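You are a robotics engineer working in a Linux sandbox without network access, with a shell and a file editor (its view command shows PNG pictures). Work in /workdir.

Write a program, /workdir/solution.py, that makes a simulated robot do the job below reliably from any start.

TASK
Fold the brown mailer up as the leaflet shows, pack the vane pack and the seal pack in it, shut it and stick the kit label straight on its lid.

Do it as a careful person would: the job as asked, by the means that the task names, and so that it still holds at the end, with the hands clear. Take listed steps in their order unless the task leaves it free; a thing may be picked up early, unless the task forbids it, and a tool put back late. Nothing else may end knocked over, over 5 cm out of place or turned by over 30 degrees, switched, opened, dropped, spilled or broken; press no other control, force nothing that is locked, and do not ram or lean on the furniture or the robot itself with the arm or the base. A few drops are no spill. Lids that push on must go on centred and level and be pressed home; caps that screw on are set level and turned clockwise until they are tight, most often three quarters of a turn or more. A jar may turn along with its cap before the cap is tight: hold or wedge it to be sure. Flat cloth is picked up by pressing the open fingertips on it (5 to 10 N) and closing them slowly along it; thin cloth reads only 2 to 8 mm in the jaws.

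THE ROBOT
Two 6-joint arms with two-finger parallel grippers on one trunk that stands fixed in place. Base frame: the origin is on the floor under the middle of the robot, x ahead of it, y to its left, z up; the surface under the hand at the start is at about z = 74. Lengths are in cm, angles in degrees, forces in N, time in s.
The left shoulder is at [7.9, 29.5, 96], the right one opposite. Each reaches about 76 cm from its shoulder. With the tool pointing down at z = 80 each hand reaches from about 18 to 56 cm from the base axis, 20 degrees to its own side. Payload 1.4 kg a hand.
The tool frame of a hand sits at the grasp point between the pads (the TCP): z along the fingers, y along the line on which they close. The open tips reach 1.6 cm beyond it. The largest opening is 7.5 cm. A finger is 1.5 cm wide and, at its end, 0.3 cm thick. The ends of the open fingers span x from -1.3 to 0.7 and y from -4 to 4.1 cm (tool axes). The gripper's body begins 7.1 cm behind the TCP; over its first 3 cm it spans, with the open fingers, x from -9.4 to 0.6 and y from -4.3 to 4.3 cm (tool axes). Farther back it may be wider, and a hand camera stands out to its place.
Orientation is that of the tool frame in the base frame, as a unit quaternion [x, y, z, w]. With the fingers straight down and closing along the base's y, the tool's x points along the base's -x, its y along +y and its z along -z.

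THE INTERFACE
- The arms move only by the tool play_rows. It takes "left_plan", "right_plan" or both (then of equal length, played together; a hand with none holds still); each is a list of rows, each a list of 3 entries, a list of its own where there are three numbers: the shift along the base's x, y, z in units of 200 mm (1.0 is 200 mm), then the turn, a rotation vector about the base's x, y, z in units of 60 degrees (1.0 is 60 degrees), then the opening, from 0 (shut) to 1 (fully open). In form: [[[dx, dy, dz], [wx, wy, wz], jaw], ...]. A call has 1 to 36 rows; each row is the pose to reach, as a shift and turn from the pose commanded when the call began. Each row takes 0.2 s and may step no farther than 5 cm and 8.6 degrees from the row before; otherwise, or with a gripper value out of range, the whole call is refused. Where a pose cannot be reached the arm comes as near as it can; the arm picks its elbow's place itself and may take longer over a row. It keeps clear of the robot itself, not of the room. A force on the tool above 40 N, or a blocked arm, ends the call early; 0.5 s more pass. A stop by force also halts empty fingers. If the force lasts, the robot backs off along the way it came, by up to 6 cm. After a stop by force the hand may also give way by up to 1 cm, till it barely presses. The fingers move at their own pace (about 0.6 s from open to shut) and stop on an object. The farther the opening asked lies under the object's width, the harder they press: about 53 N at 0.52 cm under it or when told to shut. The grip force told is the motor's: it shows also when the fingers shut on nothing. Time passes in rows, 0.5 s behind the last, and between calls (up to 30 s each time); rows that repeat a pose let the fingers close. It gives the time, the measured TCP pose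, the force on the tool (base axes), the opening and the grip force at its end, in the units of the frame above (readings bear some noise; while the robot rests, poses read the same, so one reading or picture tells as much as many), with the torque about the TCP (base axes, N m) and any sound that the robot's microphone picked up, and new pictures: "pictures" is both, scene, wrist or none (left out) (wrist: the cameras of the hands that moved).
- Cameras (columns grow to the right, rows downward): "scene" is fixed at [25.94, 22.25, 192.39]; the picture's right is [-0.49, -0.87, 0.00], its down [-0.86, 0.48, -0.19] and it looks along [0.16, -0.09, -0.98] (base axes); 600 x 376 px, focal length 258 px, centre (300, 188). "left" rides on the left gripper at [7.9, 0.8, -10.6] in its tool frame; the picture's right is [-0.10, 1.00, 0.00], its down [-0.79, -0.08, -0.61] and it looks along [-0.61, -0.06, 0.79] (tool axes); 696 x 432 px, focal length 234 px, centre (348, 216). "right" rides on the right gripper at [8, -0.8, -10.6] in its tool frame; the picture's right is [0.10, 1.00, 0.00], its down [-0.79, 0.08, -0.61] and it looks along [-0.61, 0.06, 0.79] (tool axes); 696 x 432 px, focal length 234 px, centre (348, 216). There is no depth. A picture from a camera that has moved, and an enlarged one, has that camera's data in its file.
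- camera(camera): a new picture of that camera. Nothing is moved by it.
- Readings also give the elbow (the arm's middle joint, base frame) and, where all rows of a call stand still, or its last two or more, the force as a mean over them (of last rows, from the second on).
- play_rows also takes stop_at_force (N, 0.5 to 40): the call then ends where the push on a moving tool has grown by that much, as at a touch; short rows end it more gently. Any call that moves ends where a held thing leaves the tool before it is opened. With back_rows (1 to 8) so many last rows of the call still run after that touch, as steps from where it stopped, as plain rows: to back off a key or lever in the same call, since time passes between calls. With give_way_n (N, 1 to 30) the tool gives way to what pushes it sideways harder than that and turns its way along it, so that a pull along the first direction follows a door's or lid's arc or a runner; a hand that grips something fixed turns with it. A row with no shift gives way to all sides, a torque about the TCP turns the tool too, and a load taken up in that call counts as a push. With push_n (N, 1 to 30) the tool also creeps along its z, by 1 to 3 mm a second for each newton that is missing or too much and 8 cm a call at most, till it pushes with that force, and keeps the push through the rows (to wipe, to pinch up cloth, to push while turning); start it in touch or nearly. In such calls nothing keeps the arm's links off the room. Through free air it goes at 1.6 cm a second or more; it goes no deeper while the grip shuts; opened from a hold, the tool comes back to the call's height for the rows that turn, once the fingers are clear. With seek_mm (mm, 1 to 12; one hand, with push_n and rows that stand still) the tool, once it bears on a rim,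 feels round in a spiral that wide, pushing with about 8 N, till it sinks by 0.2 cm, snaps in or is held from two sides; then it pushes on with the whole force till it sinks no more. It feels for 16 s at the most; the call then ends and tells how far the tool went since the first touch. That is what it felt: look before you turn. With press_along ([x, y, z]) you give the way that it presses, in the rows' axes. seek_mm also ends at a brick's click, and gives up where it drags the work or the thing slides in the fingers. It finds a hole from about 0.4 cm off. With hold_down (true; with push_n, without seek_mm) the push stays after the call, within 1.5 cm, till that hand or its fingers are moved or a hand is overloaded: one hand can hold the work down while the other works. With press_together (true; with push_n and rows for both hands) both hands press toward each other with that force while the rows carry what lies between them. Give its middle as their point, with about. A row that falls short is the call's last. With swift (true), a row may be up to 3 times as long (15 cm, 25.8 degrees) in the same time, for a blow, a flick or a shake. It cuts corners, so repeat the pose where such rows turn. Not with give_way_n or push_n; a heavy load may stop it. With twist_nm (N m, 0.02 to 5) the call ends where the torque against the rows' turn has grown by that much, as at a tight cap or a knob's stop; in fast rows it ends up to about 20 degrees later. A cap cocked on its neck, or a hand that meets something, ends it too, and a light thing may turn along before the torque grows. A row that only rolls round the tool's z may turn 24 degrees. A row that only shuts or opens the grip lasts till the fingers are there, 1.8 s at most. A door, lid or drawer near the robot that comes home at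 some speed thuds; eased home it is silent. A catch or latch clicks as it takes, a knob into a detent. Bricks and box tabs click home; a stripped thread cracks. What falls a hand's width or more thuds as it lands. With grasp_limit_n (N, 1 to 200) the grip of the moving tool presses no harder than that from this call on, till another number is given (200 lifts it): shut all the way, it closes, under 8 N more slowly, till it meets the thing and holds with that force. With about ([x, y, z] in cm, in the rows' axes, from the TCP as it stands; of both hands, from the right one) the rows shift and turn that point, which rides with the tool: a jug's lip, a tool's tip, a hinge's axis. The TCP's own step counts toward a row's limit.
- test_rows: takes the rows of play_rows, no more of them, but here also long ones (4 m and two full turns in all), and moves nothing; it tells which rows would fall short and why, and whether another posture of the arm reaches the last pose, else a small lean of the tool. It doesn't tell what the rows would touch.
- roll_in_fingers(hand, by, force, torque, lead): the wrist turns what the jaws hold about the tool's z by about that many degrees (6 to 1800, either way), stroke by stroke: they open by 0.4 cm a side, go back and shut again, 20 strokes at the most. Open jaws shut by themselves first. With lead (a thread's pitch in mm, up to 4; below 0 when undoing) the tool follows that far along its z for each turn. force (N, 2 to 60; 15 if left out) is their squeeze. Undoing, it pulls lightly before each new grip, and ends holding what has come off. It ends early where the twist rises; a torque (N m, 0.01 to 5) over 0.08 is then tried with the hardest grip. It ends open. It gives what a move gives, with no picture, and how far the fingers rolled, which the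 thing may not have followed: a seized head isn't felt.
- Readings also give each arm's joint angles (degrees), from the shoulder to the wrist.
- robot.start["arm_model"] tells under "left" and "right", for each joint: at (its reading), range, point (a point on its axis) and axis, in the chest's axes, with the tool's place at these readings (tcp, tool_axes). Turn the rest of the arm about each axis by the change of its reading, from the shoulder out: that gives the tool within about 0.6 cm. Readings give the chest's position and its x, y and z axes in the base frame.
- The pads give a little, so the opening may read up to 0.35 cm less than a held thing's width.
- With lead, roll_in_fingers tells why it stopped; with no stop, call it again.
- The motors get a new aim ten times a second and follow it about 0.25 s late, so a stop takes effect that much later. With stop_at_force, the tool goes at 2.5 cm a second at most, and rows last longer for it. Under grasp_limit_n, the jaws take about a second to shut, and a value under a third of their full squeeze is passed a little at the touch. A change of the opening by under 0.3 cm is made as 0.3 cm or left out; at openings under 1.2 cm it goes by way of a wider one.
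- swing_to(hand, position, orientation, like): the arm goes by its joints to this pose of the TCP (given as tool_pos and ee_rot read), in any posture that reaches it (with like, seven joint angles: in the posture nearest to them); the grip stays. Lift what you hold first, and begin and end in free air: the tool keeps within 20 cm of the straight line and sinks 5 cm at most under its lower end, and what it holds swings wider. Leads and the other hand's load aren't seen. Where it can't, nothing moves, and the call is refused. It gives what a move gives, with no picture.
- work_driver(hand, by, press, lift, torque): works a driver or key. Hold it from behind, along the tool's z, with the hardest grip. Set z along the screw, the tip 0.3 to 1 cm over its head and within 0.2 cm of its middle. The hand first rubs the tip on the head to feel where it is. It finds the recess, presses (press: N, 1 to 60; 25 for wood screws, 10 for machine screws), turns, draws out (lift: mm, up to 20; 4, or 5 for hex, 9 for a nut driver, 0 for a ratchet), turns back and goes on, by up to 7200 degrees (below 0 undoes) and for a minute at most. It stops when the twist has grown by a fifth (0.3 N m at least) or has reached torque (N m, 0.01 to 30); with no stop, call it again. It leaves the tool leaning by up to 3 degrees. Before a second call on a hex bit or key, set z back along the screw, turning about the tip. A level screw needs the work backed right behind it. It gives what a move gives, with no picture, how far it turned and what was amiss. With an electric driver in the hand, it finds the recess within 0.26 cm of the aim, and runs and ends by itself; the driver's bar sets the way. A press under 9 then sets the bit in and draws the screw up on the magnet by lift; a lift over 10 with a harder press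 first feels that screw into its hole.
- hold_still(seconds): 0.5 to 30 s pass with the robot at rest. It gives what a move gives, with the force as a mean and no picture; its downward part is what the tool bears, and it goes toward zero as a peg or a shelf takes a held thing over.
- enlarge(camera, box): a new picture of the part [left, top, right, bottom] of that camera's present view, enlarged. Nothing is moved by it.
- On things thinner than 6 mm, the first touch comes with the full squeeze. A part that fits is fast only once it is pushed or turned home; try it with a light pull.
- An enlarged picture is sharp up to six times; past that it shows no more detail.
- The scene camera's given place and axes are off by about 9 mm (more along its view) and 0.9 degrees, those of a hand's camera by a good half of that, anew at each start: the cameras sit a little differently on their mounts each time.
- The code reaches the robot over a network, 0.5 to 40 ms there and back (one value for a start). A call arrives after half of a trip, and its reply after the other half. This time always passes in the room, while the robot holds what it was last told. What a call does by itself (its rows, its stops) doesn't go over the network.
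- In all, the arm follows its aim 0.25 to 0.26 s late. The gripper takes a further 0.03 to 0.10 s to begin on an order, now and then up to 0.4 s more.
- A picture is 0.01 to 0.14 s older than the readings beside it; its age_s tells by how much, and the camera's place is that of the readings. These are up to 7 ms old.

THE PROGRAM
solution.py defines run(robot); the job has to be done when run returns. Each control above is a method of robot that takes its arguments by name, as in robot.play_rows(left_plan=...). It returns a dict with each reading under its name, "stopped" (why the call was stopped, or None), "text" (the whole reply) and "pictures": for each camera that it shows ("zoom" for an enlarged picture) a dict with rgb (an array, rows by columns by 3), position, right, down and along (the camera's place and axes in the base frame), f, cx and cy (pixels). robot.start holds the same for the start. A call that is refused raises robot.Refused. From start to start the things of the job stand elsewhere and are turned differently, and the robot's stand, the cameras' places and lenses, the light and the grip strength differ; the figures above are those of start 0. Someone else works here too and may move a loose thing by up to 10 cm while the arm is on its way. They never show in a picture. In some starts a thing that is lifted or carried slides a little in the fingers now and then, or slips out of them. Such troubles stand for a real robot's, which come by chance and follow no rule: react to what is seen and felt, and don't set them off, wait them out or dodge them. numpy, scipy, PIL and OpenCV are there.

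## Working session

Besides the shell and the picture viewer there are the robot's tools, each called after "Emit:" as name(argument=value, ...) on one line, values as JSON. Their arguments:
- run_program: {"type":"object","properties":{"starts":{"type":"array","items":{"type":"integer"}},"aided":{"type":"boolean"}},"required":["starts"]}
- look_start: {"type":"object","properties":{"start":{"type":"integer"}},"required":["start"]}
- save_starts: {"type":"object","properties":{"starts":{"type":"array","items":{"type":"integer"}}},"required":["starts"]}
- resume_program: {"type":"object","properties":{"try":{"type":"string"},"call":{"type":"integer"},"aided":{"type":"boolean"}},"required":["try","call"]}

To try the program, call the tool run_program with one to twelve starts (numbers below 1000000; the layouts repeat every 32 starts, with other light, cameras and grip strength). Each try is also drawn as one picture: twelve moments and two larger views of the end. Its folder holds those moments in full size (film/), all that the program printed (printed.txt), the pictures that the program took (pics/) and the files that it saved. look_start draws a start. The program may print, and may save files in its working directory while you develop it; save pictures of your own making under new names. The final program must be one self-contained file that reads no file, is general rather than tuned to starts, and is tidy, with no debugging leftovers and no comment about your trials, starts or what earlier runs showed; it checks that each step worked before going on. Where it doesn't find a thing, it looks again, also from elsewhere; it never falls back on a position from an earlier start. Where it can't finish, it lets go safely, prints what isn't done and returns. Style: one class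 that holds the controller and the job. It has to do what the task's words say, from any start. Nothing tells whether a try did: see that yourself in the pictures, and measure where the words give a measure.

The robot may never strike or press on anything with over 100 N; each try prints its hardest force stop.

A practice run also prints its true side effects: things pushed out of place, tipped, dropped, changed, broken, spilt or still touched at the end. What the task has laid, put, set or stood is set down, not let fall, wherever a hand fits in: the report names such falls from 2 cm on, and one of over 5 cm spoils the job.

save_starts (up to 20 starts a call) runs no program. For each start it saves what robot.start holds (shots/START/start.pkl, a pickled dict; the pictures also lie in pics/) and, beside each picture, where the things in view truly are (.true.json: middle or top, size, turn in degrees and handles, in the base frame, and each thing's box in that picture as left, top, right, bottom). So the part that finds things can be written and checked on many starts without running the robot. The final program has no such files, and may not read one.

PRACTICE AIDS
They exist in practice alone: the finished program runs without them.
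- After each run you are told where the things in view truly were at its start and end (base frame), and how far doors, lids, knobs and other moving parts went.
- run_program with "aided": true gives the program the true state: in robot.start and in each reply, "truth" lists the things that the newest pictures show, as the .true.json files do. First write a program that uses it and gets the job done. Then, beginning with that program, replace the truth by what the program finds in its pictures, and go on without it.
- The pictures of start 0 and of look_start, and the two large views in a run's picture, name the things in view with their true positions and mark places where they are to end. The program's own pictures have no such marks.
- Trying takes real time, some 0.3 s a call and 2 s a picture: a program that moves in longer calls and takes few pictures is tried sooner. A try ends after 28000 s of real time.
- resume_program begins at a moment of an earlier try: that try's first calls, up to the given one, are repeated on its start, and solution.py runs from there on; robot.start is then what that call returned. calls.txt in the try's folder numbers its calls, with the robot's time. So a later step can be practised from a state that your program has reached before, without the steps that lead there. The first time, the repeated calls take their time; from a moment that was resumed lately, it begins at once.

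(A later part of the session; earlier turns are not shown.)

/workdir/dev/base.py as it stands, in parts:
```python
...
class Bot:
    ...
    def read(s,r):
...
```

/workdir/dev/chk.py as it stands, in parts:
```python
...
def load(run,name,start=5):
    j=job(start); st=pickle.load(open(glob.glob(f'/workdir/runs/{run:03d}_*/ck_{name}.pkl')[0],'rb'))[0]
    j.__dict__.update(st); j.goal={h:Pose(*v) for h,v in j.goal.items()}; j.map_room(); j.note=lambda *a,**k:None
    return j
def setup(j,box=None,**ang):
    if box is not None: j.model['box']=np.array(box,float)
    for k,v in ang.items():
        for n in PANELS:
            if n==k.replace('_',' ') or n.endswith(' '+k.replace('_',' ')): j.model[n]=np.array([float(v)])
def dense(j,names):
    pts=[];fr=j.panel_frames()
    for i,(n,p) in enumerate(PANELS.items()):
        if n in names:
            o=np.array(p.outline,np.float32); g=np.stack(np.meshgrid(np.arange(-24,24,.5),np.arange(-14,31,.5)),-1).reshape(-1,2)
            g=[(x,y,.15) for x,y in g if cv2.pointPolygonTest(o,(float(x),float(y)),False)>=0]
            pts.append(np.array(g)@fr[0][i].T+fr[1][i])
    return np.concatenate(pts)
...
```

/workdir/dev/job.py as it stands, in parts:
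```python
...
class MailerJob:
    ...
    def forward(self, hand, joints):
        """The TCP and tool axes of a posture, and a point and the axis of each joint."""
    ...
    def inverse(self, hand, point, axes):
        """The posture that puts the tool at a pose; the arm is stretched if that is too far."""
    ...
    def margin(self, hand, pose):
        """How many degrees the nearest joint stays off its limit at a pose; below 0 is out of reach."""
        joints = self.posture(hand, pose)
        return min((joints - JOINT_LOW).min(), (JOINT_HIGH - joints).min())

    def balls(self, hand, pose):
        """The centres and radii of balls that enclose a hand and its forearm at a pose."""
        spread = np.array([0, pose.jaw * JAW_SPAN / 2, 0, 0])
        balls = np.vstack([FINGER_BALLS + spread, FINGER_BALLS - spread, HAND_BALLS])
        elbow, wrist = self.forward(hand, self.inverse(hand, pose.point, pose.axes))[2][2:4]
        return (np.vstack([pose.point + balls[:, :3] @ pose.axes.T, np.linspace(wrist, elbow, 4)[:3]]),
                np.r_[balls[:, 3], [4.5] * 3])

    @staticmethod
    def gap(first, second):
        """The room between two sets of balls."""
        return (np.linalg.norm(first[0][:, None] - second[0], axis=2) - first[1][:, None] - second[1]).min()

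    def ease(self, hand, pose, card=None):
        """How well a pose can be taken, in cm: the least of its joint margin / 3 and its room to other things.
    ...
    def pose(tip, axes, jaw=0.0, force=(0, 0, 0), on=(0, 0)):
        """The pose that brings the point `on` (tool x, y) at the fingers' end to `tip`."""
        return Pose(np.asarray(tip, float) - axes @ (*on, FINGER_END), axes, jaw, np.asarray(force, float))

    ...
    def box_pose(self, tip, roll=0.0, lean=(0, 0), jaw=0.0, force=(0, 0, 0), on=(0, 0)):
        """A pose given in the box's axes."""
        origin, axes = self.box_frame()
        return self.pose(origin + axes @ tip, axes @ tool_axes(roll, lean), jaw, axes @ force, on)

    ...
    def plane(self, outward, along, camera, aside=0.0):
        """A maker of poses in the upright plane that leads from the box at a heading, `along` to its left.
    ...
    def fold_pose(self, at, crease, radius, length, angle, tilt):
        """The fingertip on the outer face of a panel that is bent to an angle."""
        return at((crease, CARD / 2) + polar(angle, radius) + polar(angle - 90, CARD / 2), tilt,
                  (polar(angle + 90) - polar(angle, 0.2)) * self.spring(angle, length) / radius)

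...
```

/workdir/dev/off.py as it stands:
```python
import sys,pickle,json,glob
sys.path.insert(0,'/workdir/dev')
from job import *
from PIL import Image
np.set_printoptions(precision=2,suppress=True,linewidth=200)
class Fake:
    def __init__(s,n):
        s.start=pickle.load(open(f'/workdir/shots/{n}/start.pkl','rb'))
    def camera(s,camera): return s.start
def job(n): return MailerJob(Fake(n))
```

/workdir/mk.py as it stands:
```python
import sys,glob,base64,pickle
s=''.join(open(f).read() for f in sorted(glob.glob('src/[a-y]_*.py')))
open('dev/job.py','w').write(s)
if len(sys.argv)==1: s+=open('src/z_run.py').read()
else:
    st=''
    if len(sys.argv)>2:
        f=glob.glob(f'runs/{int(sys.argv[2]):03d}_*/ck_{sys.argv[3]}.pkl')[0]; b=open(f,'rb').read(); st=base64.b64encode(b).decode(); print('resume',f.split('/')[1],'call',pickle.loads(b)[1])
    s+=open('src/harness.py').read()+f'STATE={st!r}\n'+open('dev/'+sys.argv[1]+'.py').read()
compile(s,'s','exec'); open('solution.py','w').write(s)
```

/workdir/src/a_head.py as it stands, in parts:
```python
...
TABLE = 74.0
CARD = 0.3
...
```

```bash
cd /workdir; cat src/c_vision.py src/d_things.py
```

```text
    # ------------------------------------------------------------------ cameras

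    def picture(self, camera, around=None, width=60.0):
        """A new picture; with `around`, an enlarged one that spans `width` cm about that point."""
        if camera in HANDS:
            self.wait(0.5)
        picture = self.prepared(camera, self.robot.camera(camera=camera)['pictures'][camera])
        if around is None:
            return picture
        size = np.array(picture['rgb'].shape[1::-1])
        (middle,), (depth,) = self.project(picture, [around])
        half = size / 2 * np.clip(picture['f'] * width / depth / size[1], 1 / 6, 1)
        middle = np.clip(middle, half, size - half)
        reply = self.robot.enlarge(camera=camera, box=[int(round(v)) for v in (*middle - half, *middle + half)])
        return self.prepared(camera, reply['pictures']['zoom'])

    def prepared(self, camera, picture):
        """The picture with what the fits need: its source, the hand's reading, and how brown it is."""
        colour = cv2.GaussianBlur(picture['rgb'].astype(np.float32), (0, 0), 0.8)
        return dict(picture, camera=camera, colour=colour, light=colour.mean(2),
                    brown=colour[..., 0] - self.table_tint * colour[..., 2],
                    hand=self.read_pose(camera) if camera in HANDS else None)

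    def camera_pose(self, picture):
        """The corrected place and axes (right, down, along) of the camera that took a picture."""
        place = np.array(picture['position'], float)
        axes = np.column_stack([picture['right'], picture['down'], picture['along']])
        error = self.model[picture['camera']][-6:]
        if picture['hand']:
            read_point, read_axes = picture['hand']
            point, true_axes = self.true_pose(picture['camera'], read_point, read_axes)
            place, axes = point + true_axes @ read_axes.T @ (place - read_point), true_axes @ read_axes.T @ axes
        return place + axes @ error[:3], axes @ turn(*error[3:])

    def project(self, picture, points, camera=None):
        """The pixels and depths of points."""
        place, axes = camera or self.camera_pose(picture)
        local = (np.asarray(points, float) - place) @ axes
        depth = local[..., 2]
        return local[..., :2] / np.maximum(depth, 0.5)[..., None] * picture['f'] + (picture['cx'], picture['cy']), depth

    @staticmethod
    def sample(image, pixels):
        return map_coordinates(image, [pixels[..., 1] - 0.5, pixels[..., 0] - 0.5], order=1, mode='nearest')

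    def top_view(self, picture, corner, size, scale, height=0.0):
        """The picture laid on a level plane: rows run along x and columns along y, `scale` to the cm."""
        x, y = np.meshgrid(*(corner[i] + np.arange(int(size[i] * scale)) / scale for i in (0, 1)), indexing='ij')
        pixels, depth = self.project(picture, np.stack([x, y, np.full_like(x, TABLE + height)], -1))
        pixels = np.where(depth[..., None] > 1, pixels - 0.5, -9).astype(np.float32)
        return cv2.remap(picture['colour'], pixels[..., 0], pixels[..., 1], cv2.INTER_LINEAR)

    # ------------------------------------------------------------------ the model of the mailer

    @staticmethod
    def edge_samples():
        """Points along the edges of all panels, with the edges' directions and the panels' numbers."""
        points, directions, owners = [], [], []
        for number, panel in enumerate(PANELS.values()):
            corners = np.array([(x, y, 0.0) for x, y in panel.outline])
            for start, end in zip(corners, np.roll(corners, -1, 0)):
                length = np.linalg.norm(end - start)
                for along in np.arange(0.4, length - 0.3, 0.6):
                    points.append(start + (end - start) * along / length)
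                    directions.append((end - start) / length)
                    owners.append(number)
        return np.array(points), np.array(directions), np.array(owners)

    @staticmethod
    def surface_samples():
        """Points all over the panels, with the panels' numbers."""
        grid = np.stack(np.meshgrid(np.arange(-23.2, 23.3, 1.16), np.arange(-12.4, 30.4, 1.18)), -1).reshape(-1, 2)
        samples = [(x, y, CARD / 2, number) for number, panel in enumerate(PANELS.values()) for x, y in grid
                   if cv2.pointPolygonTest(np.float32(panel.outline), (x, y), False) >= 0]
        return np.array(samples)[:, :3], np.array(samples)[:, 3].astype(int)

    def panel_frames(self):
        """For each panel the rotation and the shift that take it from the flat blank to its place."""
        frames = {}
        for name, panel in PANELS.items():
            if panel.parent is None:
                frames[name] = self.box_frame()[::-1]
                continue
            axes, shift = frames[panel.parent]
            fold = turn(*self.model[name][0] * np.array([panel.outward[1], -panel.outward[0], 0]))
            crease = np.array([*panel.crease, CARD / 2])
            frames[name] = axes @ fold, shift + axes @ (crease - fold @ crease)
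        return np.array([frame[0] for frame in frames.values()]), np.array([frame[1] for frame in frames.values()])

    @staticmethod
    def placed(frames, points, owners):
        return np.einsum('nij,nj->ni', frames[0][owners], points) + frames[1][owners]

    def faces(self):
        """The corners of both faces of each panel, in the base frame."""
        return [np.array([(x, y, z) for x, y in panel.outline]) @ axes.T + shift
                for panel, axes, shift in zip(PANELS.values(), *self.panel_frames()) for z in (0, CARD)]

    def silhouette(self, picture):
        """The part of a picture that the model covers."""
        camera = self.camera_pose(picture)
        mask = np.zeros(picture['light'].shape, np.uint8)
        for corners in self.faces():
            rim = np.concatenate([np.linspace(a, b, 8) for a, b in zip(corners, np.roll(corners, -1, 0))])
            pixels, depth = self.project(picture, rim, camera)
            if (depth > 1).sum() > 2:
                cv2.fillPoly(mask, [np.round((pixels[depth > 1] - 0.5) * 8).astype(np.int32)], 1, shift=3)
        return mask

    def outline_matches(self, picture, reach, panels):
        """Points of the model's silhouette, each with the nearest edge from brown to not brown within `reach` cm."""
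        points, directions, owners = self.edges
        frames, camera, mask = self.panel_frames(), self.camera_pose(picture), self.silhouette(picture)
        under, over, ahead = (self.project(picture, self.placed(frames, points + shift, owners), camera)
                              for shift in (0, CARD * UP, 0.05 * directions))
        normal = (ahead[0] - under[0])[:, ::-1] * (1, -1)
        normal /= np.linalg.norm(normal, axis=1, keepdims=True) + 1e-9
        middle, thick = (under[0] + over[0]) / 2, ((over[0] - under[0]) * normal).sum(1)
        probe = normal * (2.5 + np.abs(thick) / 2)[:, None]
        outward = self.sample(mask, middle - probe).astype(int) - self.sample(mask, middle + probe)
        size = np.array(mask.shape[::-1])
        keep = (outward != 0) & (under[1] > 2) & (middle > 4).all(1) & (middle < size - 4).all(1)
        keep &= np.isin(np.array(list(PANELS))[owners], list(panels))
        upper = (thick * outward > 0)[keep, None]
        normal, depth = (normal * outward[:, None])[keep], under[1][keep]
        pixels = np.where(upper, over[0][keep], under[0][keep])
        scale = picture['f'] / depth
        steps = np.linspace(-1, 1, 41) * np.clip(reach * scale, 2.5, 60)[:, None]
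        line = pixels[:, None] + steps[..., None] * normal[:, None]
        gap = normal[:, None] * np.maximum(1.5, steps[:, -1:] / 12)[..., None]
        inside, outside = self.sample(picture['brown'], line - gap), self.sample(picture['brown'], line + gap)
        light = self.sample(picture['light'], line + 2 * gap)
        drop = (inside - outside) * (outside < 0.6 * inside) * (light > 0.3 * np.median(picture['light']))
        best = (drop * (1 - 0.4 * np.linspace(-1, 1, 41) ** 2)).argmax(1)
        peak = drop[np.arange(len(best)), best]
        weight = np.maximum(drop - 0.6 * peak[:, None], 0) * (np.abs(np.arange(41) - best[:, None]) < 12) + 1e-9
        offset = (weight * steps).sum(1) / weight.sum(1)
        found = peak > 9
        return dict(points=(points[keep] + upper * CARD * UP)[found], owners=owners[keep][found],
                    seen=(pixels + offset[:, None] * normal)[found], normal=normal[found], scale=scale[found])

    def fit(self, pictures, free, reaches=(1.5, 0.8, 0.4), panels=PANELS):
        """Adjust the parts of the model named in `free`, each with its spread, to the outlines in the pictures.

        Returns the number of matched outline points of each panel that end within 2 mm.
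        """
        spread = np.concatenate([np.broadcast_to(value, self.model[name].shape) for name, value in free.items()])
        prior = np.concatenate([self.model[name] for name in free])
        cuts = np.cumsum([len(self.model[name]) for name in free])[:-1]

        def misses(change):
            self.model.update(zip(free, np.split(prior + change * spread, cuts)))
            frames = self.panel_frames()
            return np.concatenate([
                ((self.project(picture, self.placed(frames, match['points'], match['owners']))[0] - match['seen'])
                 * match['normal']).sum(1) / match['scale'] for picture, match in zip(pictures, matches)])

        change = np.zeros(len(prior))
        for reach in reaches:
            matches = [self.outline_matches(picture, reach, panels) for picture in pictures]
            miss = misses(change)
            slopes = np.column_stack([misses(change + nudge) - miss for nudge in 1e-3 * np.eye(len(prior))]) / 1e-3
            step = np.zeros(len(prior))
            for tolerance in reach * np.array([0.6, 0.4, 0.3, 0.2, 0.2, 0.2]):
                weight = (1 + ((miss + slopes @ step) / tolerance) ** 2) ** -1.5 / (0.25 + 0.3 * reach) ** 2
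                step = -np.linalg.solve(slopes.T @ (slopes * weight[:, None]) + np.eye(len(prior)),
                                        slopes.T @ (weight * miss) + change)
            change += step
            miss = misses(change)
        owners = np.concatenate([match['owners'] for match in matches])
        return dict(zip(PANELS, np.bincount(owners[np.abs(miss) < 0.2], minlength=len(PANELS))))

    def search_box(self, picture, yaws):
        """Put the model, folded as it is, where it covers the brown of a scene picture best; return the share."""
        corner, size = np.array([-10, -70]), (110, 140)
        view = self.top_view(picture, corner, size, 1)
        light = view.mean(2)
        brown = view[..., 0] - self.table_tint * view[..., 2] > 0.16 * light + 3
        votes = np.where(brown, 1, -1.0 * (light > 0.5 * np.median(light))).astype(np.float32)
        camera, (x, y, _) = self.camera_pose(picture)[0], self.model['box']
        results = []
        for yaw in yaws:
            self.model['box'] = np.array([x, y, yaw])
            mask = np.zeros((73, 73), np.uint8)
            for corners in self.faces():
                shadow = camera + (corners - camera) * (camera[2] - TABLE) / (camera[2] - corners[:, 2:])
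                cv2.fillPoly(mask, [np.round((shadow[:, 1::-1] - (y, x) + 36) * 8).astype(np.int32)], 1, shift=3)
            template = 2.0 * mask - cv2.dilate(mask, np.ones((5, 5), np.uint8))
            scores = cv2.matchTemplate(np.pad(votes, 36), template.astype(np.float32), cv2.TM_CCORR)
            best = np.unravel_index(scores.argmax(), scores.shape)
            results.append((scores.max() / np.abs(template).sum(), *(corner + best), yaw))
        share, *box = max(results)
        self.model['box'] = np.array(box, float)
        return share

    def find_blank(self):
        """Find the flat blank in a scene picture, and return that picture."""
        picture = self.picture('scene')
        view = self.top_view(picture, (24, -50), (44, 110), 1).reshape(-1, 3)
        view = view[view.mean(1) > np.median(view.mean(1))]
        self.table_tint = float(np.median(view[:, 0] / view[:, 2]))
        self.model['box'] = np.array([40.0, 0, 0])
        if self.search_box(self.prepared('scene', picture), range(-180, 180, 4)) < 0.45:
            raise RuntimeError('the blank is not in view')
        picture = self.picture('scene', self.box_frame()[0] + self.box_frame()[1] @ (0, 7, 0), 62)
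        self.fit([picture], {'box': (3, 3, 5)}, (2.5, 1.2, 0.6))
        return picture

    def calibrate(self):
        """Estimate the errors of both arms and all cameras from pictures of the blank."""
        arm = np.r_[1, 1.5, 2, 4, 2, 2, [0.7] * 3, [0.4] * 3, [0.4] * 3]
        free = {'box': 3, 'scene': np.r_[0.6, 0.6, 1.0, [0.6] * 3], 'left': arm, 'right': arm}
        pictures = [self.find_blank()]
        middle = self.box_frame()[0] + self.box_frame()[1] @ (0, 5, 0)
        x, y = np.clip(middle[:2], (34, -6), (40, 6))
        for ahead, aside, height, roll, lean in ((-6, 17, 24, -25, (0, 0)), (-3, 13, 14, -85, (0, 0)),
                                                 (0, 12, 13, 0, (0, 40)), (4, 13, 13, -20, (-30, 10)),
                                                 (-2, 13, 14, 45, (0, 0)), (0, 22, 13, -60, (10, -15))):
            self.travel(**{hand: self.pose((x + ahead, y + side * aside, TABLE + height),
                                           tool_axes(side * roll, (lean[0], side * lean[1])), 1.0)
                           for hand, side in SIDE.items()})
            pictures += [self.picture(hand) for hand in HANDS]
            if len(pictures) == 3:
                self.fit(pictures, free, (5, 4, 3, 2, 1, 0.5))
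        return self.fit(pictures, free, (2, 1.2, 0.8, 0.5, 0.3))


    # ------------------------------------------------------------------ the other things

    def find_rectangle(self, picture, around, span, size, shade):
        """The (x, y, yaw) of the rectangle whose four edges show best in a `shade` of the picture, and how well.

        `size` is its length, width and height over the table; `span` is the side of the square searched.
        """
        middle, yaws = np.array(around[:2], float), np.arange(0, 180, 5)
        for scale, side in ((2.5, span + size[0]), (10, 1.3 * size[0] + 2)):
            corner = middle - side / 2
            view = shade(self.top_view(picture, corner, (side, side), scale, size[2]))
            view = cv2.morphologyEx(view, cv2.MORPH_CLOSE, np.ones((2 * int(0.25 * scale) + 3,) * 2, np.uint8))
            view = cv2.GaussianBlur(view, (0, 0), max(0.8, 0.12 * scale))
            slopes = np.stack(np.gradient(view), -1) * scale
            slopes /= np.hypot(np.linalg.norm(slopes, axis=2, keepdims=True), 0.25)
            half = int(0.7 * size[0] * scale)
            results = []
            for yaw in yaws:
                edges = []
                for quarter in range(4):
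                    normal, along = polar(yaw + 90 * quarter), polar(yaw + 90 * quarter + 90)
                    ends = [half + scale * (normal * size[quarter % 2] / 2 + along * end * size[1 - quarter % 2])
                            for end in (-0.42, 0.42)]
                    line = np.zeros((2 * half + 1,) * 2, np.uint8)
                    cv2.line(line, *(np.round(end[::-1] * 16).astype(int) for end in ends), 255, 1, cv2.LINE_AA, 4)
                    inward = -slopes @ normal - 0.5 * np.abs(slopes @ along)
                    edges.append(cv2.filter2D(inward, -1, line / line.sum()))
                scores = (np.min(edges, 0) + np.mean(edges, 0)) / 2
                best = np.unravel_index(scores.argmax(), scores.shape)
                results.append((scores.max(), *(corner + np.array(best) / scale), yaw))
            score, x, y, yaw = max(results)
            middle, yaws = np.array([x, y]), yaw + np.arange(-5, 5.1, 0.5)
        return np.array([x, y, yaw]), score

    @staticmethod
    def whiteness(view):
        return np.log(view[..., 0] + 20)

    @staticmethod
    def blueness(view):
        return np.clip((view[..., 2] - view[..., 0]) / 150, 0.1, None)

    def spot(self, name, picture, around, span):
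        """Note where a pack or the label lies, if it shows in the picture; return whether it does."""
        shade = self.blueness if name == 'vane pack' else self.whiteness
        place, score = self.find_rectangle(picture, around, span, PACKS.get(name, LABEL), shade)
        if score < 0.5:
            return False
        if name == 'label':
            view = self.top_view(picture, place[:2] - 11, (22, 22), 1, LABEL[2]).mean(2)
            dark = np.argwhere(view < 0.4 * np.percentile(view, 90)) - 11
            if len(dark) < 30:
                return False
            place[2] = wrap(place[2] + 180 * (dark.mean(0) @ polar(place[2]) < 0))
        self.things[name] = place
        self.map_room()
        return True

    def find(self, name):
        """Find a pack or the label: from above, and if need be with a hand's camera from several places."""
        hand = 'right' if name == 'label' else 'left'
        side = SIDE[hand]
        middle = np.array([44, 31 * side, TABLE])
        if self.spot(name, self.picture('scene', middle, 66), middle, 56):
            return
        for x, y, roll in ((27, 22, 20), (29, 46, -20), (40, 28, 0), (30, 34, 60)):
            self.travel(**{hand: self.pose((x, y * side, TABLE + 24), tool_axes(roll * side), 1.0)})
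            if any(self.spot(name, picture, middle, 56)
                   for picture in (self.picture(hand), self.picture('scene', middle, 66))):
                return
        raise RuntimeError(f'the {name} is not to be seen')

    def find_backdrop(self):
        """Mark what stands along the back of the table: all that lies behind the first edge seen there."""
        picture = self.picture('scene')
        masked = dict(picture, colour=self.silhouette(picture).astype(np.float32))
        view, known = (self.top_view(source, ROOM_CORNER, ROOM_SIZE, 1) for source in (picture, masked))
        edges = np.linalg.norm(np.gradient(view, axis=0), axis=2) > 0.07 * np.median(view)
        cells = np.moveaxis(np.indices(ROOM_SIZE[:2]), 0, -1) + ROOM_CORNER[:2]
        edges &= (distance_transform_edt(known < 0.5) > 2.5) & (cells[..., 0] > 56)
        for name, place in self.things.items():
            middle = place[:2] + polar(place[2], 3.3 * (name == 'label'))
            edges &= np.linalg.norm(cells - middle, axis=2) > (7 if name in PACKS else 13)
        edges = cv2.morphologyEx(edges.astype(np.uint8), cv2.MORPH_OPEN, np.ones((1, 3), np.uint8))
        self.backdrop = (np.cumsum(edges, 0) > 0) & (np.abs(cells[..., 1]) < 45)
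        self.map_room()

    def map_room(self):
        """Work out, for each cubic centimetre over the table, how far it is from all but the mailer."""
        cells = np.moveaxis(np.indices(ROOM_SIZE), 0, -1) + (*ROOM_CORNER[:2], 0)
        x, z = cells[..., 0], cells[..., 2]
        taken = self.backdrop[..., None] | ((x <= 7) & (z <= 25)) | ((x <= 18) & (z >= 6) & (z <= 17))
        for name, place in self.things.items():
            local = (cells - (*place[:2], 0)) @ turn(z=place[2])
            blocks = [(0, PACKS[name])] if name in PACKS else [(0, LABEL), (3.3, FEEDER)]
            for ahead, size in blocks:
                taken |= (np.abs(local - (ahead, 0, 0)) <= np.array(size) * (0.5, 0.5, 1) + 0.3).all(-1)
        self.room = distance_transform_edt(~taken) - distance_transform_edt(taken)

    def room_at(self, points):
        return map_coordinates(self.room, np.moveaxis(points - ROOM_CORNER, -1, 0), order=1, mode='nearest')

    def survey(self):
        """Find all things on the table."""
        self.park()
        self.calibrate()
        self.park()
        for name in (*PACKS, 'label'):
            self.find(name)
        self.find_backdrop()
```

```bash
cd /workdir; cat src/e_slide.py src/f_packs.py; ls dev; cat dev/chk.py; ls -t dev/x*.py | head -3; cat $(ls -t dev/x*.py | head -1)
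```

```text
    # ------------------------------------------------------------------ sliding the mailer

    def is_flat(self, name):
        return all(self.model[part][0] < 5 for part in lineage(name))

    def look(self, *hands):
        """Fit the box's place, and the lean of the lid, anew; return how far the box was off."""
        before = self.model['box'].copy()
        flat = [name for name in PANELS if self.is_flat(name)]
        pictures = [self.picture('scene', self.box_frame()[0], 66)] + [self.picture(hand) for hand in hands]
        self.matched = self.fit(pictures, {'box': (1, 1, 3)}, (2.0, 1.0, 0.5, 0.3), flat)
        if 'back' not in flat:
            self.fit(pictures, {'back': 8}, (3, 2, 1, 0.5))
        return np.linalg.norm((self.model['box'] - before) * (1, 1, 0.2))

    def card_points(self):
        """Points all over the mailer as it stands."""
        return self.placed(self.panel_frames(), *self.surface)

    def card_room(self, boxes):
        """How far the mailer would be from other things at each of an array of places (x, y, yaw)."""
        local = self.in_box(self.placed(self.panel_frames(), self.edges[0][::3], self.edges[2][::3]))
        flat = (boxes[..., 0] + 1j * boxes[..., 1])[..., None] + \
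            np.exp(1j * np.radians(boxes[..., 2:])) * (local[:, 0] + 1j * local[:, 1])
        return self.room_at(np.stack([flat.real, flat.imag, np.broadcast_to(local[:, 2] + TABLE, flat.shape)], -1)).min(-1)

    def next_stop(self, goal):
        """The end of the next straight slide on the best way for the mailer to a goal."""
        pitch, middle = np.array([2, 2, 7.5]), np.array([8, 16, 0])
        cells = np.moveaxis(np.indices((17, 33, 48)), 0, -1)
        boxes = goal + (cells - middle) * pitch
        remote = np.maximum(np.abs(boxes[..., :2] - (39, 0)) - (5, 9), 0).sum(-1)
        toll = 1 + 6 * np.maximum(2.5 - self.card_room(boxes), 0) ** 2 + (remote / 5) ** 2
        to_go = np.full(toll.shape, np.inf)
        to_go[tuple(middle)] = 0
        cross = np.abs(np.indices((3, 3, 3)) - 1).sum(0) <= 1
        for _ in range(90):
            to_go = np.minimum(to_go, toll + minimum_filter(to_go, footprint=cross, mode='wrap'))
        moves = boxes - self.model['box']
        moves[..., 2] = wrap(moves[..., 2])
        near = np.abs(moves[..., 2]) <= 55
        start = (self.model['box'] - goal) / pitch + middle
        line = start + np.linspace(0.1, 1, 12)[:, None, None] * moves[near] / pitch
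        effort = map_coordinates(toll, np.moveaxis(line, -1, 0), order=1, mode='grid-wrap').mean(0)
        return self.model['box'] + moves[near][(to_go[near] + (effort - 0.6) * np.abs(moves[near] / pitch).sum(1)).argmin()]

    def press_poses(self, hand, box):
        """For spots on the flat card, the easiest way to press there while the box goes to a place.

        Each is (ease, the pose now, the pose at the end).
        """
        origin, axes = self.box_frame()
        spots = [(x * way, y) for x, y in PRESS_SPOTS for way in (-1, 1)]
        options = []
        for spot in spots:
            tip, ways = origin + axes @ (*spot, CARD), []
            home = heading(self.mount[hand] - tip)
            for roll, aside, lean in ((0, -25, 20), (0, -10, 34), (-35, -10, 34), (0, -60, 25), (-35, 30, 25), (35, 30, 25)):
                first = self.pose(tip, tool_axes(roll * SIDE[hand], polar(home + aside * SIDE[hand], lean)))
                last = self.pose(self.tip_of(self.carried(first, box)), first.axes)
                ease = min(self.ease(hand, first), self.ease(hand, last), 2 - 0.01 * len(ways))
                ways.append((ease, first, last))
            options.append(max(ways, key=lambda way: way[0]))
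        return options

    def press_pair(self, box):
        """The best two poses, left and right, in which to slide the mailer to a place, and their ease."""
        options = [[(ease, first, [self.balls(hand, pose) for pose in (first, last)])
                    for ease, first, last in self.press_poses(hand, box)] for hand in HANDS]
        pairs = []
        for left_ease, left, left_balls in options[0]:
            for right_ease, right, right_balls in options[1]:
                ease = min(left_ease, right_ease, *(self.gap(*balls) - 1 for balls in zip(left_balls, right_balls)))
                merit = (ease + 3 * min(ease - 0.8, 0) + 0.2 * min(np.linalg.norm(left.point - right.point), 29)
                         - 0.1 * np.linalg.norm((left.point + right.point) / 2 - self.box_frame()[0]))
                pairs.append((merit, dict(left=left, right=right), ease))
        return max(pairs, key=lambda pair: pair[0])[1:]

    def slide(self, goal):
        """Press a fingertip of each hand on the mailer and slide it straight to a place, or part of the way."""
        for share in (1, 0.65, 0.35):
            box = self.model['box'] + share * (goal - self.model['box'])
            firsts, ease = self.press_pair(box)
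            if ease > 0.5:
                break
        self.travel(**{hand: self.shifted(first, 2 * UP) for hand, first in firsts.items()})
        stops, paths = np.linspace(self.model['box'], box, 9), {}
        for hand, first in firsts.items():
            tips = np.array([self.tip_of(self.carried(first, stop)) for stop in stops])
            ways = np.gradient(tips, axis=0)
            ways /= np.maximum(np.linalg.norm(ways, axis=1, keepdims=True), 0.1)
            paths[hand] = [self.pose(tip, first.axes, force=5.5 * way - 6 * UP) for tip, way in zip(tips, ways)]
        self.move(step=0.6, **{hand: first._replace(force=-6 * UP) for hand, first in firsts.items()})
        self.move(step=1.2, dwell=1, **paths)
        self.move(step=1.2, **{hand: [path[-1]._replace(force=-3 * UP), self.shifted(path[-1], 2 * UP)]
                               for hand, path in paths.items()})
        self.model['box'] = box

    def on_panel(self, name, point):
        """Where a point of the flat blank is now, and the axes of its panel."""
        axes, shift = (frames[list(PANELS).index(name)] for frames in self.panel_frames())
        return shift + axes @ point, axes

    def carry(self, goal):
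        """Pinch the flap of the upright lid and take the mailer to a place, or as far as the hand gets."""
        start, stops = self.model['box'], []
        tip, axes = self.on_panel('flap', (0, 27.2, CARD / 2))
        while len(stops) < 12 and np.linalg.norm(wrap(goal - self.model['box'])) > 1:
            stop = self.next_stop(goal)
            stops += list(np.linspace(self.model['box'], stop, 4)[1:])
            self.model['box'] = stop
        self.model['box'] = start
        options = []
        for hand in HANDS:
            for roll, lean in ((roll, lean) for roll in (0, 180) for lean in (0, -25, 25)):
                grip = self.pose(tip, axes @ turn(z=lean) @ turn(x=90) @ turn(z=roll), 0.8)
                path = [self.shifted(self.carried(grip, stop), UP)._replace(jaw=0.0) for stop in stops]
                eases = np.minimum.accumulate([self.ease(hand, pose) for pose in [grip] + path])
                count = (eases[1:] > 1).sum()
                options.append((count + 0.1 * min(eases[count], 5), hand, grip, path[:count]))
        _, hand, grip, path = max(options, key=lambda option: option[0])
        if not path:
            raise RuntimeError('the lid is out of reach')
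        self.travel(**{hand: self.shifted(grip, 5 * axes[:, 1]), OTHER[hand]: self.home(OTHER[hand])})
        self.move(**{hand: [grip, grip._replace(jaw=0.0)]}, dwell=4)
        self.move(step=1.5, dwell=2, **{hand: [self.shifted(self.goal[hand], UP)] + path + [self.shifted(path[-1], -UP)]})
        self.model['box'] = stops[len(path) - 1]
        self.move(dwell=2, **{hand: self.goal[hand]._replace(jaw=0.8)})
        self.withdraw(hand, 5)
        self.park(hand)

    def slide_to(self, goal):
        """Bring the mailer to a place (x, y, yaw), clear of the other things."""
        for _ in range(10):
            miss = goal - self.model['box']
            if np.linalg.norm(miss[:2]) < 1.2 and abs(wrap(miss[2])) < 4:
                return
            if self.is_flat('back'):
                self.slide(self.next_stop(goal))
            else:
                self.carry(goal)
            self.look()
        raise RuntimeError('the mailer does not follow the fingers')

    def rehearse(self, moves):
        """The (hand, pose) pairs that a function would lead the hands through, without moving them."""
        goal, self.rehearsal = dict(self.goal), []
        moves()
        poses, self.goal, self.rehearsal = self.rehearsal, goal, None
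        return poses

    def best_place(self, moves, usual):
        """The place near the usual one where the mailer has room and some moves can be made; None if it is there."""
        poses = self.rehearse(moves)

        def ease_at(box, least):
            ease = self.card_room(box) - 0.5
            for index, (hand, pose) in enumerate(poses):
                if ease <= least:
                    poses.insert(0, poses.pop(max(index - 1, 0)))
                    break
                ease = min(ease, self.ease(hand, self.carried(pose, box)))
            return ease

        here = self.model['box']
        if abs(wrap(here[2] - usual[2])) < 35 and ease_at(here, 1) > 1:
            return None
        shifts = np.stack(np.meshgrid(range(-8, 9, 2), range(-10, 25, 2), range(-30, 31, 6)), -1).reshape(-1, 3)
        best, best_ease = usual, -9
        for shift in shifts[np.linalg.norm(shifts * (1, 0.8, 0.4), axis=1).argsort()]:
            ease = ease_at(usual + shift, best_ease + 0.2)
            if ease > best_ease + 0.2:
                best, best_ease = usual + shift, ease
            if best_ease > 2.2:
                break
        print('place', best, best_ease)
        return best if best_ease > ease_at(here, -9) + 0.5 else None

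    def arrange(self, moves, usual):
        """Slide the mailer to where some moves can be made."""
        place = self.best_place(moves, np.array(usual, float))
        if place is not None:
            self.slide_to(place)

    # ------------------------------------------------------------------ the packs

    def pack_pose(self, place, lean, height=0.0):
        """The left hand's pose, open across the width of a pack that lies at (x, y, yaw)."""
        return self.pose((*place[:2], TABLE + height + 0.5), turn(z=place[2]) @ tool_axes(0, lean), 1.0)

    def pull_nearer(self, name):
        """Draw a pack toward the left arm with a fingertip on its top."""
        tip = np.array([*self.things[name][:2], TABLE + PACKS[name][2]])
        home = heading(self.mount['left'] - tip)
        axes, pull = tool_axes(home + 180, polar(home, 38)), np.r_[polar(home, 8), 0]
        self.travel(left=self.pose(tip + 2 * UP, axes))
        self.move(step=0.7, left=[self.pose(tip + shift, axes, force=-6 * UP) for shift in (0, pull)]
                  + [self.pose(tip + pull + 3 * UP, axes)])
        self.things[name][:2] += pull[:2]

    def pick_pack(self, name, leans):
        """Grip a pack with one of the leans, the easiest; return that lean."""
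        for _ in range(5):
            place = self.things.pop(name)
            self.map_room()
            grips = [(place + (0, 0, flip), lean) for lean in leans for flip in (0, 180)]
            eases = [min(self.margin('left', self.pack_pose(*grip, height)) for height in (0, 7)) for grip in grips]
            place, lean = grips[np.argmax(np.minimum(eases, 12))]
            self.things[name] = place
            if max(eases) < 2:
                self.pull_nearer(name)
                self.park('left')
                self.find(name)
                continue
            self.travel(left=self.pack_pose(place, lean, 7))
            self.trim('left')
            if not self.spot(name, self.picture('left'), place, 24):
                self.park('left')
                self.find(name)
                continue
            miss = self.things[name] - place
            miss[2] = wrap(miss[2], 180)
            if np.linalg.norm(miss * (1, 1, 0.2)) > 3:
                continue
            grip = self.pack_pose(place + miss, lean)
            self.move(step=1.5, left=[self.shifted(grip, 3 * UP), grip])
            self.move(dwell=4, left=grip._replace(jaw=0.0))
            if abs(self.opening('left') - PACKS[name][1]) < 0.6:
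                return lean
            self.move(dwell=2, left=grip)
            self.move(left=self.shifted(grip, 7 * UP))
        raise RuntimeError(f'the {name} cannot be gripped')

    def set_pack_down(self, name, pose):
        """Carry the gripped pack over, set it down at a pose and let go."""
        pose = pose._replace(jaw=0.0)
        self.move(step=2, left=self.shifted(self.goal['left'], 4 * UP))
        self.travel(4.0, left=self.shifted(pose, 3 * UP))
        self.move(step=0.6, left=self.shifted(pose, -0.1 * UP))
        loose = pose._replace(jaw=(PACKS[name][1] + 1.2) / JAW_SPAN)
        self.move(dwell=3, left=loose)
        self.move(step=2, left=self.shifted(loose, 7 * UP))

    def clear_packs(self):
        """Put the packs aside, so that the blank has room to be turned."""
        for name in sorted(PACKS, key=lambda name: -self.things[name][1]):
            if self.things[name][1] > 50:
                continue
            lean = self.pick_pack(name, [(along, across) for across in (0, -8, 8) for along in (0, -15, 15, -30, 30)])
            del self.things[name]
            self.map_room()
            places = [np.array([x, 54.0, 0]) for x in range(28, 46, 2)]
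            place = max(places, key=lambda place: min(self.room_at(np.array([[*place[:2], TABLE]]))[0], 7.5))
            self.things[name] = place
            self.set_pack_down(name, self.pack_pose(place, lean))
            self.map_room()
base.py
calib.py
calib2.py
calib3.py
chk.py
e1.py
e2.py
e3.py
e4.py
e5.py
e6.py
e7.py
fitsph.py
job.py
lay.py
off.py
rect0.png
t1.py
t2.py
t3.py
t4.py
t5.py
t6.py
util.py
wrap.py
x1.py
x2.py
x3.py
x4.py
x5.py
x6.py
x7.py
x8.py
x9.py
import sys,pickle,glob; sys.path.insert(0,'/workdir/dev')
from off import *
from job import *
np.set_printoptions(precision=2,suppress=True,linewidth=200)
def load(run,name,start=5):
    j=job(start); st=pickle.load(open(glob.glob(f'/workdir/runs/{run:03d}_*/ck_{name}.pkl')[0],'rb'))[0]
    j.__dict__.update(st); j.goal={h:Pose(*v) for h,v in j.goal.items()}; j.map_room(); j.note=lambda *a,**k:None
    return j
def setup(j,box=None,**ang):
    if box is not None: j.model['box']=np.array(box,float)
    for k,v in ang.items():
        for n in PANELS:
            if n==k.replace('_',' ') or n.endswith(' '+k.replace('_',' ')): j.model[n]=np.array([float(v)])
def dense(j,names):
    pts=[];fr=j.panel_frames()
    for i,(n,p) in enumerate(PANELS.items()):
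        if n in names:
            o=np.array(p.outline,np.float32); g=np.stack(np.meshgrid(np.arange(-24,24,.5),np.arange(-14,31,.5)),-1).reshape(-1,2)
            g=[(x,y,.15) for x,y in g if cv2.pointPolygonTest(o,(float(x),float(y)),False)>=0]
            pts.append(np.array(g)@fr[0][i].T+fr[1][i])
    return np.concatenate(pts)
def check(j,f,obst=(),verbose=True):
    seq=j.rehearse(f); cur={}; out=[]
    P=dense(j,obst) if obst else None
    for h,p in seq:
        cur[h]=p; g=j.gap(*[j.balls(k,cur[k]) for k in HANDS]) if len(cur)==2 else 99
        c,r=j.balls(h,p); o=j.gap((c,r),(P,np.zeros(len(P)))) if obst else 99
        out.append((j.margin(h,p),g,(j.room_at(c)-r).min(),o,(c[6:,2]-r[6:]).min()-TABLE))
        if verbose: print(h[0],j.in_box(j.tip_of(p)),'margin gap room card table',np.array(out[-1]),j.posture(h,p).round())
    return np.min(out,0)
dev/x9.py
dev/x6.py
dev/x8.py
def experiment(j):
    for i,(tip,roll,lean) in enumerate((((34,-24,12),0,(0,0)),((36,-20,10),90,(0,-45)))):
        j.travel(right=j.pose((tip[0],tip[1],TABLE+tip[2]),tool_axes(roll,lean)),left=j.pose((36,22,TABLE+30),turn(x=-48)@tool_axes(90)))
        draw_balls(j,f'b{i}.png',j.picture('scene',(36,-28,95),44),['right'])
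        draw_balls(j,f'c{i}.png',j.picture('left',np.array(j.readings['right_tool_pos'])+(0,-3,14),46),['right'])
```

```bash
cd /workdir; cat dev/x6.py dev/x8.py; for r in 048 049 050; do echo == $r; cat runs/${r}_*/out.txt | cut -c1-220 | head -40; done
```

```text
def experiment(j):
    o=j.carry
    def sl(g): o(g); j.note(f'slid {j.model["box"]}')
    j.carry=sl
    j.arrange(j.raise_front_wall,(41,0,-90)); print(j.model['box']); checkpoint(j,'A')
    j.raise_front_wall(); checkpoint(j,'front')
def experiment(j):
    T=j.robot.truth
    hold=j.box_pose((0,0,CARD),0,(0,-40),force=-18*UP)
    at=j.plane(90,0,1,10)
    j.travel(8,left=at((31.3,2),-3),right=j.shifted(hold,2*UP)); j.hold(right=hold)
    def h():
        j.robot.camera(camera='left'); g=[T[n]['now'] for n in('back wall','lid','tuck flap')]; a=np.radians(np.cumsum(g)); return f"{g} end {6.15+np.cos(a)@[6.5,11.95,5.8]:.2f} {np.sin(a)@[6.5,11.95,5.8]:.2f} tip {j.in_box(j.fingertip('left'))[1:]} want {j.in_box(j.tip_of(j.goal['left']))[1:]}"
    crease,widths,angles,length=6.15,(6.5,11.95,5.8),(17,16,6),19
    def bent(share, press, off=0.0):
        end = j.chain_end(crease, widths, share * np.array(angles))
        chord = heading(end - (crease, 0))
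        lift = j.spring(share * angles[0], length) / sum(widths)
        return at(end + (off, 0), -3 - 0.5 * share * sum(angles), polar(chord + 90, lift) - polar(chord, press))
    edge=30.4
    for pause in (0,1):
        j.move(step=0.5, left=[at((edge + 0.9, 0), -3, (0, -3)), at((edge, 0), -3, (-4, -4)), at((edge, 0), -3, (-13, -4))])
        if pause: j.wait(1)
        print('catch',pause,h() if pause else '')
        for s in np.linspace(.1,1,10):
            j.move(step=.7,left=bent(s,10-5*s)); t=h(); print(round(s,1),t)
            if T['back wall']['now']+T['lid']['now']<0.5 and s>.15: break
        j.move(step=1,left=[at((edge+1.5,3),0)])
        print('after',h())
== 048
303 #180 play back=87 flap=13? lbe=-16? rbe=-16 box [42.3, -0.6] -90.0 tilt 0 l [ -2.96 -13.91   1.94] want [ -3.   -13.9    2.02] F [-1.4   0.21  0.6 ] w 0.0 r [4.93 1.98 2.04] want [5.  2.  2.3] F [ 0.69 -2.3   0.5 ] w
305 #182 play back=87 flap=13? lbe=-16? rbe=-16 box [42.4, -0.5] -90.0 tilt 0 l [ -2.96 -13.91   1.94] want [ -3.   -13.9    2.02] F [-1.2   0.31  0.9 ] w 0.0 r [5.17 1.83 0.46] want [5.  2.  0.3] F [ 2.49 -1.91 22.8 ] w
306 #184 play back=87 flap=13? lbe=-16? rbe=-16 box [42.4, -0.5] -90.0 tilt 0 l [ -3.   -14.12   1.45] want [ -3.   -14.15   1.52] F [1.11 1.19 1.7 ] w 0.0 r [5.18 1.82 0.47] want [5.  2.  0.3] F [ 2.79 -2.22 21.7 ] w 0.
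307 #186 play back=87 flap=13? lbe=-16? rbe=-16 box [42.4, -0.5] -90.0 tilt 0 l [ -3.55 -14.38   0.34] want [ -3.   -13.85   0.02] F [-3.22 -3.88  8.7 ] w 0.0 r [5.18 1.82 0.46] want [5.  2.  0.3] F [ 2.09 -1.81 20.7 ] w
308 #188 play back=86 flap=13? lbe=-16? rbe=-16 box [42.7, -0.4] -91.0 tilt 0 l [-1.08 -4.93  3.02] want [ -3.   -12.95   0.02] F [-3.31 -2.58 -0.8 ] w 0.0 r [5.26 1.43 0.29] want [5.  2.  0.3] F [ 2.83  5.18 20.7 ] w 0.
309 #191 play back=86 flap=13? lbe=-16? rbe=-16 box [42.7, -0.4] -91.0 tilt 0 l [-0.71 -5.68  3.35] want [ -3.   -12.92   0.6 ] F [-5.13 -5.57  1.6 ] w 0.0 r [5.25 1.54 0.3 ] want [5.  2.  0.3] F [ 2.81  2.38 22.4 ] w 0.
(25, -3, 4, 11) [ -3.55 -14.38   0.34] | 0.0 [-1.08 -4.93  3.02] | 0.0 [-0.71 -5.68  3.35] | 0.0 [-1.04 -5.62  3.46] [42.7, -0.4] -91.0
   >> stopped in row 4 (right hand): the arm was blocked (hand on something outside); the commanded pose is now the measured one
EXC RuntimeError('a move was cut short (stopped in row 4 (right hand): the arm was blocked (hand on something outside); the commanded pose is now the measured one)') [('experiment', 1249), ('move', 290), ('pl', 1238), ('
real 23 cpu 2
== 049
(15, 10, 6, 9) [ -3.33 -14.34   0.37] | 0.1 [-1.73 -8.34  2.25] | 0.1 [-1.54 -8.15  2.35] | 0.1 [-1.45 -7.77  3.05] [42.3, -0.5] -90.0
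(5, -3, 4, 9) [ -3.34 -14.21   0.22] | -0.0 [ -3.61 -12.13   0.32] | 4.9 [ -3.56 -12.1    0.89] | 7.9 [ -3.57 -12.02   1.27] [42.5, -0.4] -91.0
(15, -3, 7, 9) [ -3.49 -14.27   0.27] | -0.0 [ -3.76 -11.86   0.36] | 5.4 [ -3.73 -11.77   1.04] | 8.2 [ -3.72 -11.73   1.36] [42.8, -0.3] -91.0
(25, 10, 6, 9) [ -3.45 -14.45   0.45] | 0.0 [ -3.71 -11.73   0.52] | 1.4 [ -3.7  -11.62   0.84] | 6.4 [ -3.7  -11.52   1.34] [43.0, -0.3] -92.0
(25, -3, 8, 9) [ -3.47 -14.21   0.4 ] | 0.1 [-2.31 -7.49  1.57] | 0.1 [-1.21 -7.34  2.41] | 0.1 [-1.23 -6.94  3.  ] [43.0, -0.3] -92.0
(15, 3, 4, 9) [ -3.37 -14.26   0.34] | 0.1 [-1.62 -7.84  1.78] | 0.1 [-1.26 -7.88  2.45] | 0.1 [-1.28 -7.52  2.97] [43.0, -0.3] -92.0
(5, 10, 4, 9) [ -3.23 -14.31   0.29] | 0.1 [-1.6  -8.67  1.29] | 0.1 [-1.49 -8.38  2.03] | 0.1 [-1.39 -8.05  2.77] [43.0, -0.3] -92.0
(15, -12, 7, 9) [ -3.35 -13.92   0.27] | -0.0 [ -3.6  -11.58   0.28] | 0.8 [-1.   -7.39  1.84] | 0.8 [-1.39 -7.8   2.13] [43.0, -0.2] -92.0
(15, 10, 6, 7) [ -3.52 -14.38   0.37] | 0.8 [ -2.99 -10.68   1.09] | 0.8 [-1.69 -9.29  2.24] | 0.8 [-1.62 -8.74  2.95] [43.0, -0.2] -92.0
0 6 [ 0.    1.1   0.58 -0.61  0.94  0.  ] 0.6 [2.2, 0.5, 6.6]
0 9 [ 0.    1.65  0.86 -0.92  1.41  0.  ] 1.0 [1.4, -0.5, 6.7]
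0 12 [ 0.    2.2   1.15 -1.22  1.88  0.  ] 1.4 [0.8, -0.3, 9.4]
0 15 [ 0.    2.75  1.44 -1.53  2.35  0.  ] 1.9 [0.3, 0.4, 12.7]
0 18 [ 0.    3.3   1.73 -1.84  2.83  0.  ] 2.4 [-0.3, -0.5, 16.1]
0 22 [ 0.    4.04  2.11 -2.24  3.45  0.  ] 3.0 [-0.3, 0.1, 18.9]
40 6 [ 0.    1.07  0.36 -2.27 -1.67  0.49] 2.3 [-0.3, 0.2, 8.6]
40 9 [ 0.    1.61  0.54 -3.4  -2.51  0.73] 2.8 [0.1, 0.1, 10.6]
40 12 [ 0.    2.14  0.72 -4.53 -3.34  0.97] 3.3 [0.3, -0.1, 12.0]
40 15 [ 0.    2.68  0.9  -5.67 -4.18  1.21] 3.8 [-0.7, -1.0, 15.5]
40 18 [ 0.    3.22  1.08 -6.8  -5.01  1.46] 4.3 [0.0, 1.5, 17.5]
40 22 [ 0.    3.93  1.32 -8.31 -6.12  1.78] 5.0 [-2.4, -1.8, 20.6]
real 115 cpu 3
== 050
   >> the right forearm leant on something, up to 4 N
(15, 3, 3) 14.17,0.28 |2 13.14,0.34 |4 12.56,0.42 |6 12.40,0.47 |8 12.32,0.49 |10 12.28,0.46 |12 11.92,0.48 |14 11.52,0.55 |16 10.96,0.58 [43.3, -0.2] -93.0
   >> the right forearm leant on something, up to 4 N
(15, 3, 7) 14.38,0.26 |2 14.17,0.25 |4 14.07,0.31 |6 11.42,0.52 |8 11.35,0.51 |10 11.26,0.55 |12 11.16,0.61 |14 11.08,0.57 |16 10.42,0.69 [43.9, 0.0] -95.0
   >> the right forearm leant on something, up to 4 N
(0, 3, 3) 13.91,0.21 |2 12.59,0.29 |4 11.56,0.31 |6 10.81,0.41 |8 10.76,0.40 |10 10.66,0.47 |12 10.59,0.54 |14 10.53,0.55 |16 10.42,0.64 [43.9, 0.0] -95.0
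   >> left hand out of reach, approached as far as the arm can: row 1 (row 1: the arm would meet the other arm; short by 1.0 cm and 2.0 degrees)
EXC RuntimeError('a move was cut short (out of reach)') [('experiment', 1235), ('move', 289), ('play', 305)]
real 39 cpu 2
```

```bash
cd /workdir; python - <<'E'
import re
s=open('src/a_head.py').read()
s=s.replace('''        elbow, wrist = self.forward(hand, self.inverse(hand, pose.point, pose.axes))[2][2:4]
        return (np.vstack([pose.point + balls[:, :3] @ pose.axes.T, np.linspace(wrist, elbow, 4)[:3]]),
                np.r_[balls[:, 3], [4.5] * 3])
''','''        pivots, spindles = self.forward(hand, self.inverse(hand, pose.point, pose.axes))[2:]
        motor, forearm = pivots[4] - 6.5 * spindles[4], np.linspace(pivots[3], pivots[2], 4)[:3]
        return np.vstack([pose.point + balls[:, :3] @ pose.axes.T, motor, forearm]), np.r_[balls[:, 3], 3.8, [4.5] * 3]
''').replace('enclose a hand and its forearm','enclose a hand, its wrist motor and its forearm')
open('src/a_head.py','w').write(s)
E
python mk.py x9 >/dev/null; cat > dev/t7.py <<'E'
from chk import *
j=load(46,'A'); print(j.model['box'])
setup(j,(41,0,-90))
P=dense(j,['back','lid','flap','left wing','right wing','left back ear','right back ear'])
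for aside in (5,15):
  at=j.plane(-90,-3,-1,aside)
  L=[at((13.4,.2),-3)]+[j.fold_pose(at,6.15,5,19,a,np.interp(a,(75,120),(22,35))) for a in (80,110,148,165)]
  print('aside',aside,'left margin/room',[(round(j.margin('left',p)),round(float(j.ease('left',p)),1)) for p in L])
  for tip,roll,lean in (((5,2),180,(42,-5)),((5,2),180,(42,-18)),((6,2),180,(48,-22)),((7,2),180,(50,-15)),((7,2),180,(55,-25)),((7,1.5),130,(50,-20)),((7,1.5),90,(50,-20))):
    h=j.box_pose((*tip,CARD),roll,lean,force=(0,-4,-16)); c,r=j.balls('right',h)
    sw=[]
    for a in range(90,150,10):
        setup(j,front=a); Q=dense(j,['front','right front ear']); sw.append(j.gap((c,r),(Q,np.zeros(len(Q)))))
    setup(j,front=0)
    print(tip,roll,lean,'m %.0f lid %.1f sweep %.1f table %.1f'%(j.margin('right',h),j.gap((c,r),(P,np.zeros(len(P)))),min(sw),(c[6:,2]-r[6:]).min()-TABLE),'gap',np.array([j.gap((c,r),j.balls('left',p)) for p in L]))
E
cd dev; python t7.py
```

```text
[ 42.07  -0.56 -89.68]
aside 5 left margin/room [(62, 5.4), (59, 4.6), (55, 4.0), (54, 5.2), (54, 5.8)]
(5, 2) 180 (42, -5) m 55 lid 1.3 sweep 1.3 table 1.5 gap [6.4  5.91 4.84 2.86 2.46]
(5, 2) 180 (42, -18) m 48 lid 3.6 sweep -0.0 table 1.1 gap [ 3.7   3.46  2.36  0.36 -0.03]
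(6, 2) 180 (48, -22) m 41 lid 3.6 sweep -0.7 table -0.6 gap [4.13 4.15 3.13 1.3  0.91]
(7, 2) 180 (50, -15) m 46 lid 3.3 sweep 0.1 table -0.8 gap [6.27 6.12 5.16 3.45 3.08]
(7, 2) 180 (55, -25) m 37 lid 3.7 sweep -1.0 table -2.5 gap [5.31 5.58 4.65 3.   2.6 ]
(7, 1.5) 130 (50, -20) m 48 lid 0.3 sweep 0.7 table -0.7 gap [ 9.49 10.03  9.03  7.11  6.49]
(7, 1.5) 90 (50, -20) m 51 lid 0.1 sweep 0.9 table 2.6 gap [ 8.07 10.05  9.27  7.88  7.27]
aside 15 left margin/room [(54, 5.5), (49, 4.6), (45, 4.0), (44, 5.1), (44, 5.3)]
(5, 2) 180 (42, -5) m 55 lid 1.3 sweep 1.3 table 1.5 gap [7.27 7.27 6.31 4.39 3.95]
(5, 2) 180 (42, -18) m 48 lid 3.6 sweep -0.0 table 1.1 gap [4.76 5.01 4.03 2.14 1.7 ]
(6, 2) 180 (48, -22) m 41 lid 3.6 sweep -0.7 table -0.6 gap [5.55 5.97 5.07 3.36 2.94]
(7, 2) 180 (50, -15) m 46 lid 3.3 sweep 0.1 table -0.8 gap [7.69 7.95 7.09 5.46 5.07]
(7, 2) 180 (55, -25) m 37 lid 3.7 sweep -1.0 table -2.5 gap [7.   7.59 6.75 5.2  4.78]
(7, 1.5) 130 (50, -20) m 48 lid 0.3 sweep 0.7 table -0.7 gap [11.19 11.92 11.05  9.26  8.66]
(7, 1.5) 90 (50, -20) m 51 lid 0.1 sweep 0.9 table 2.6 gap [10.29 12.21 11.44 10.07  9.48]
```

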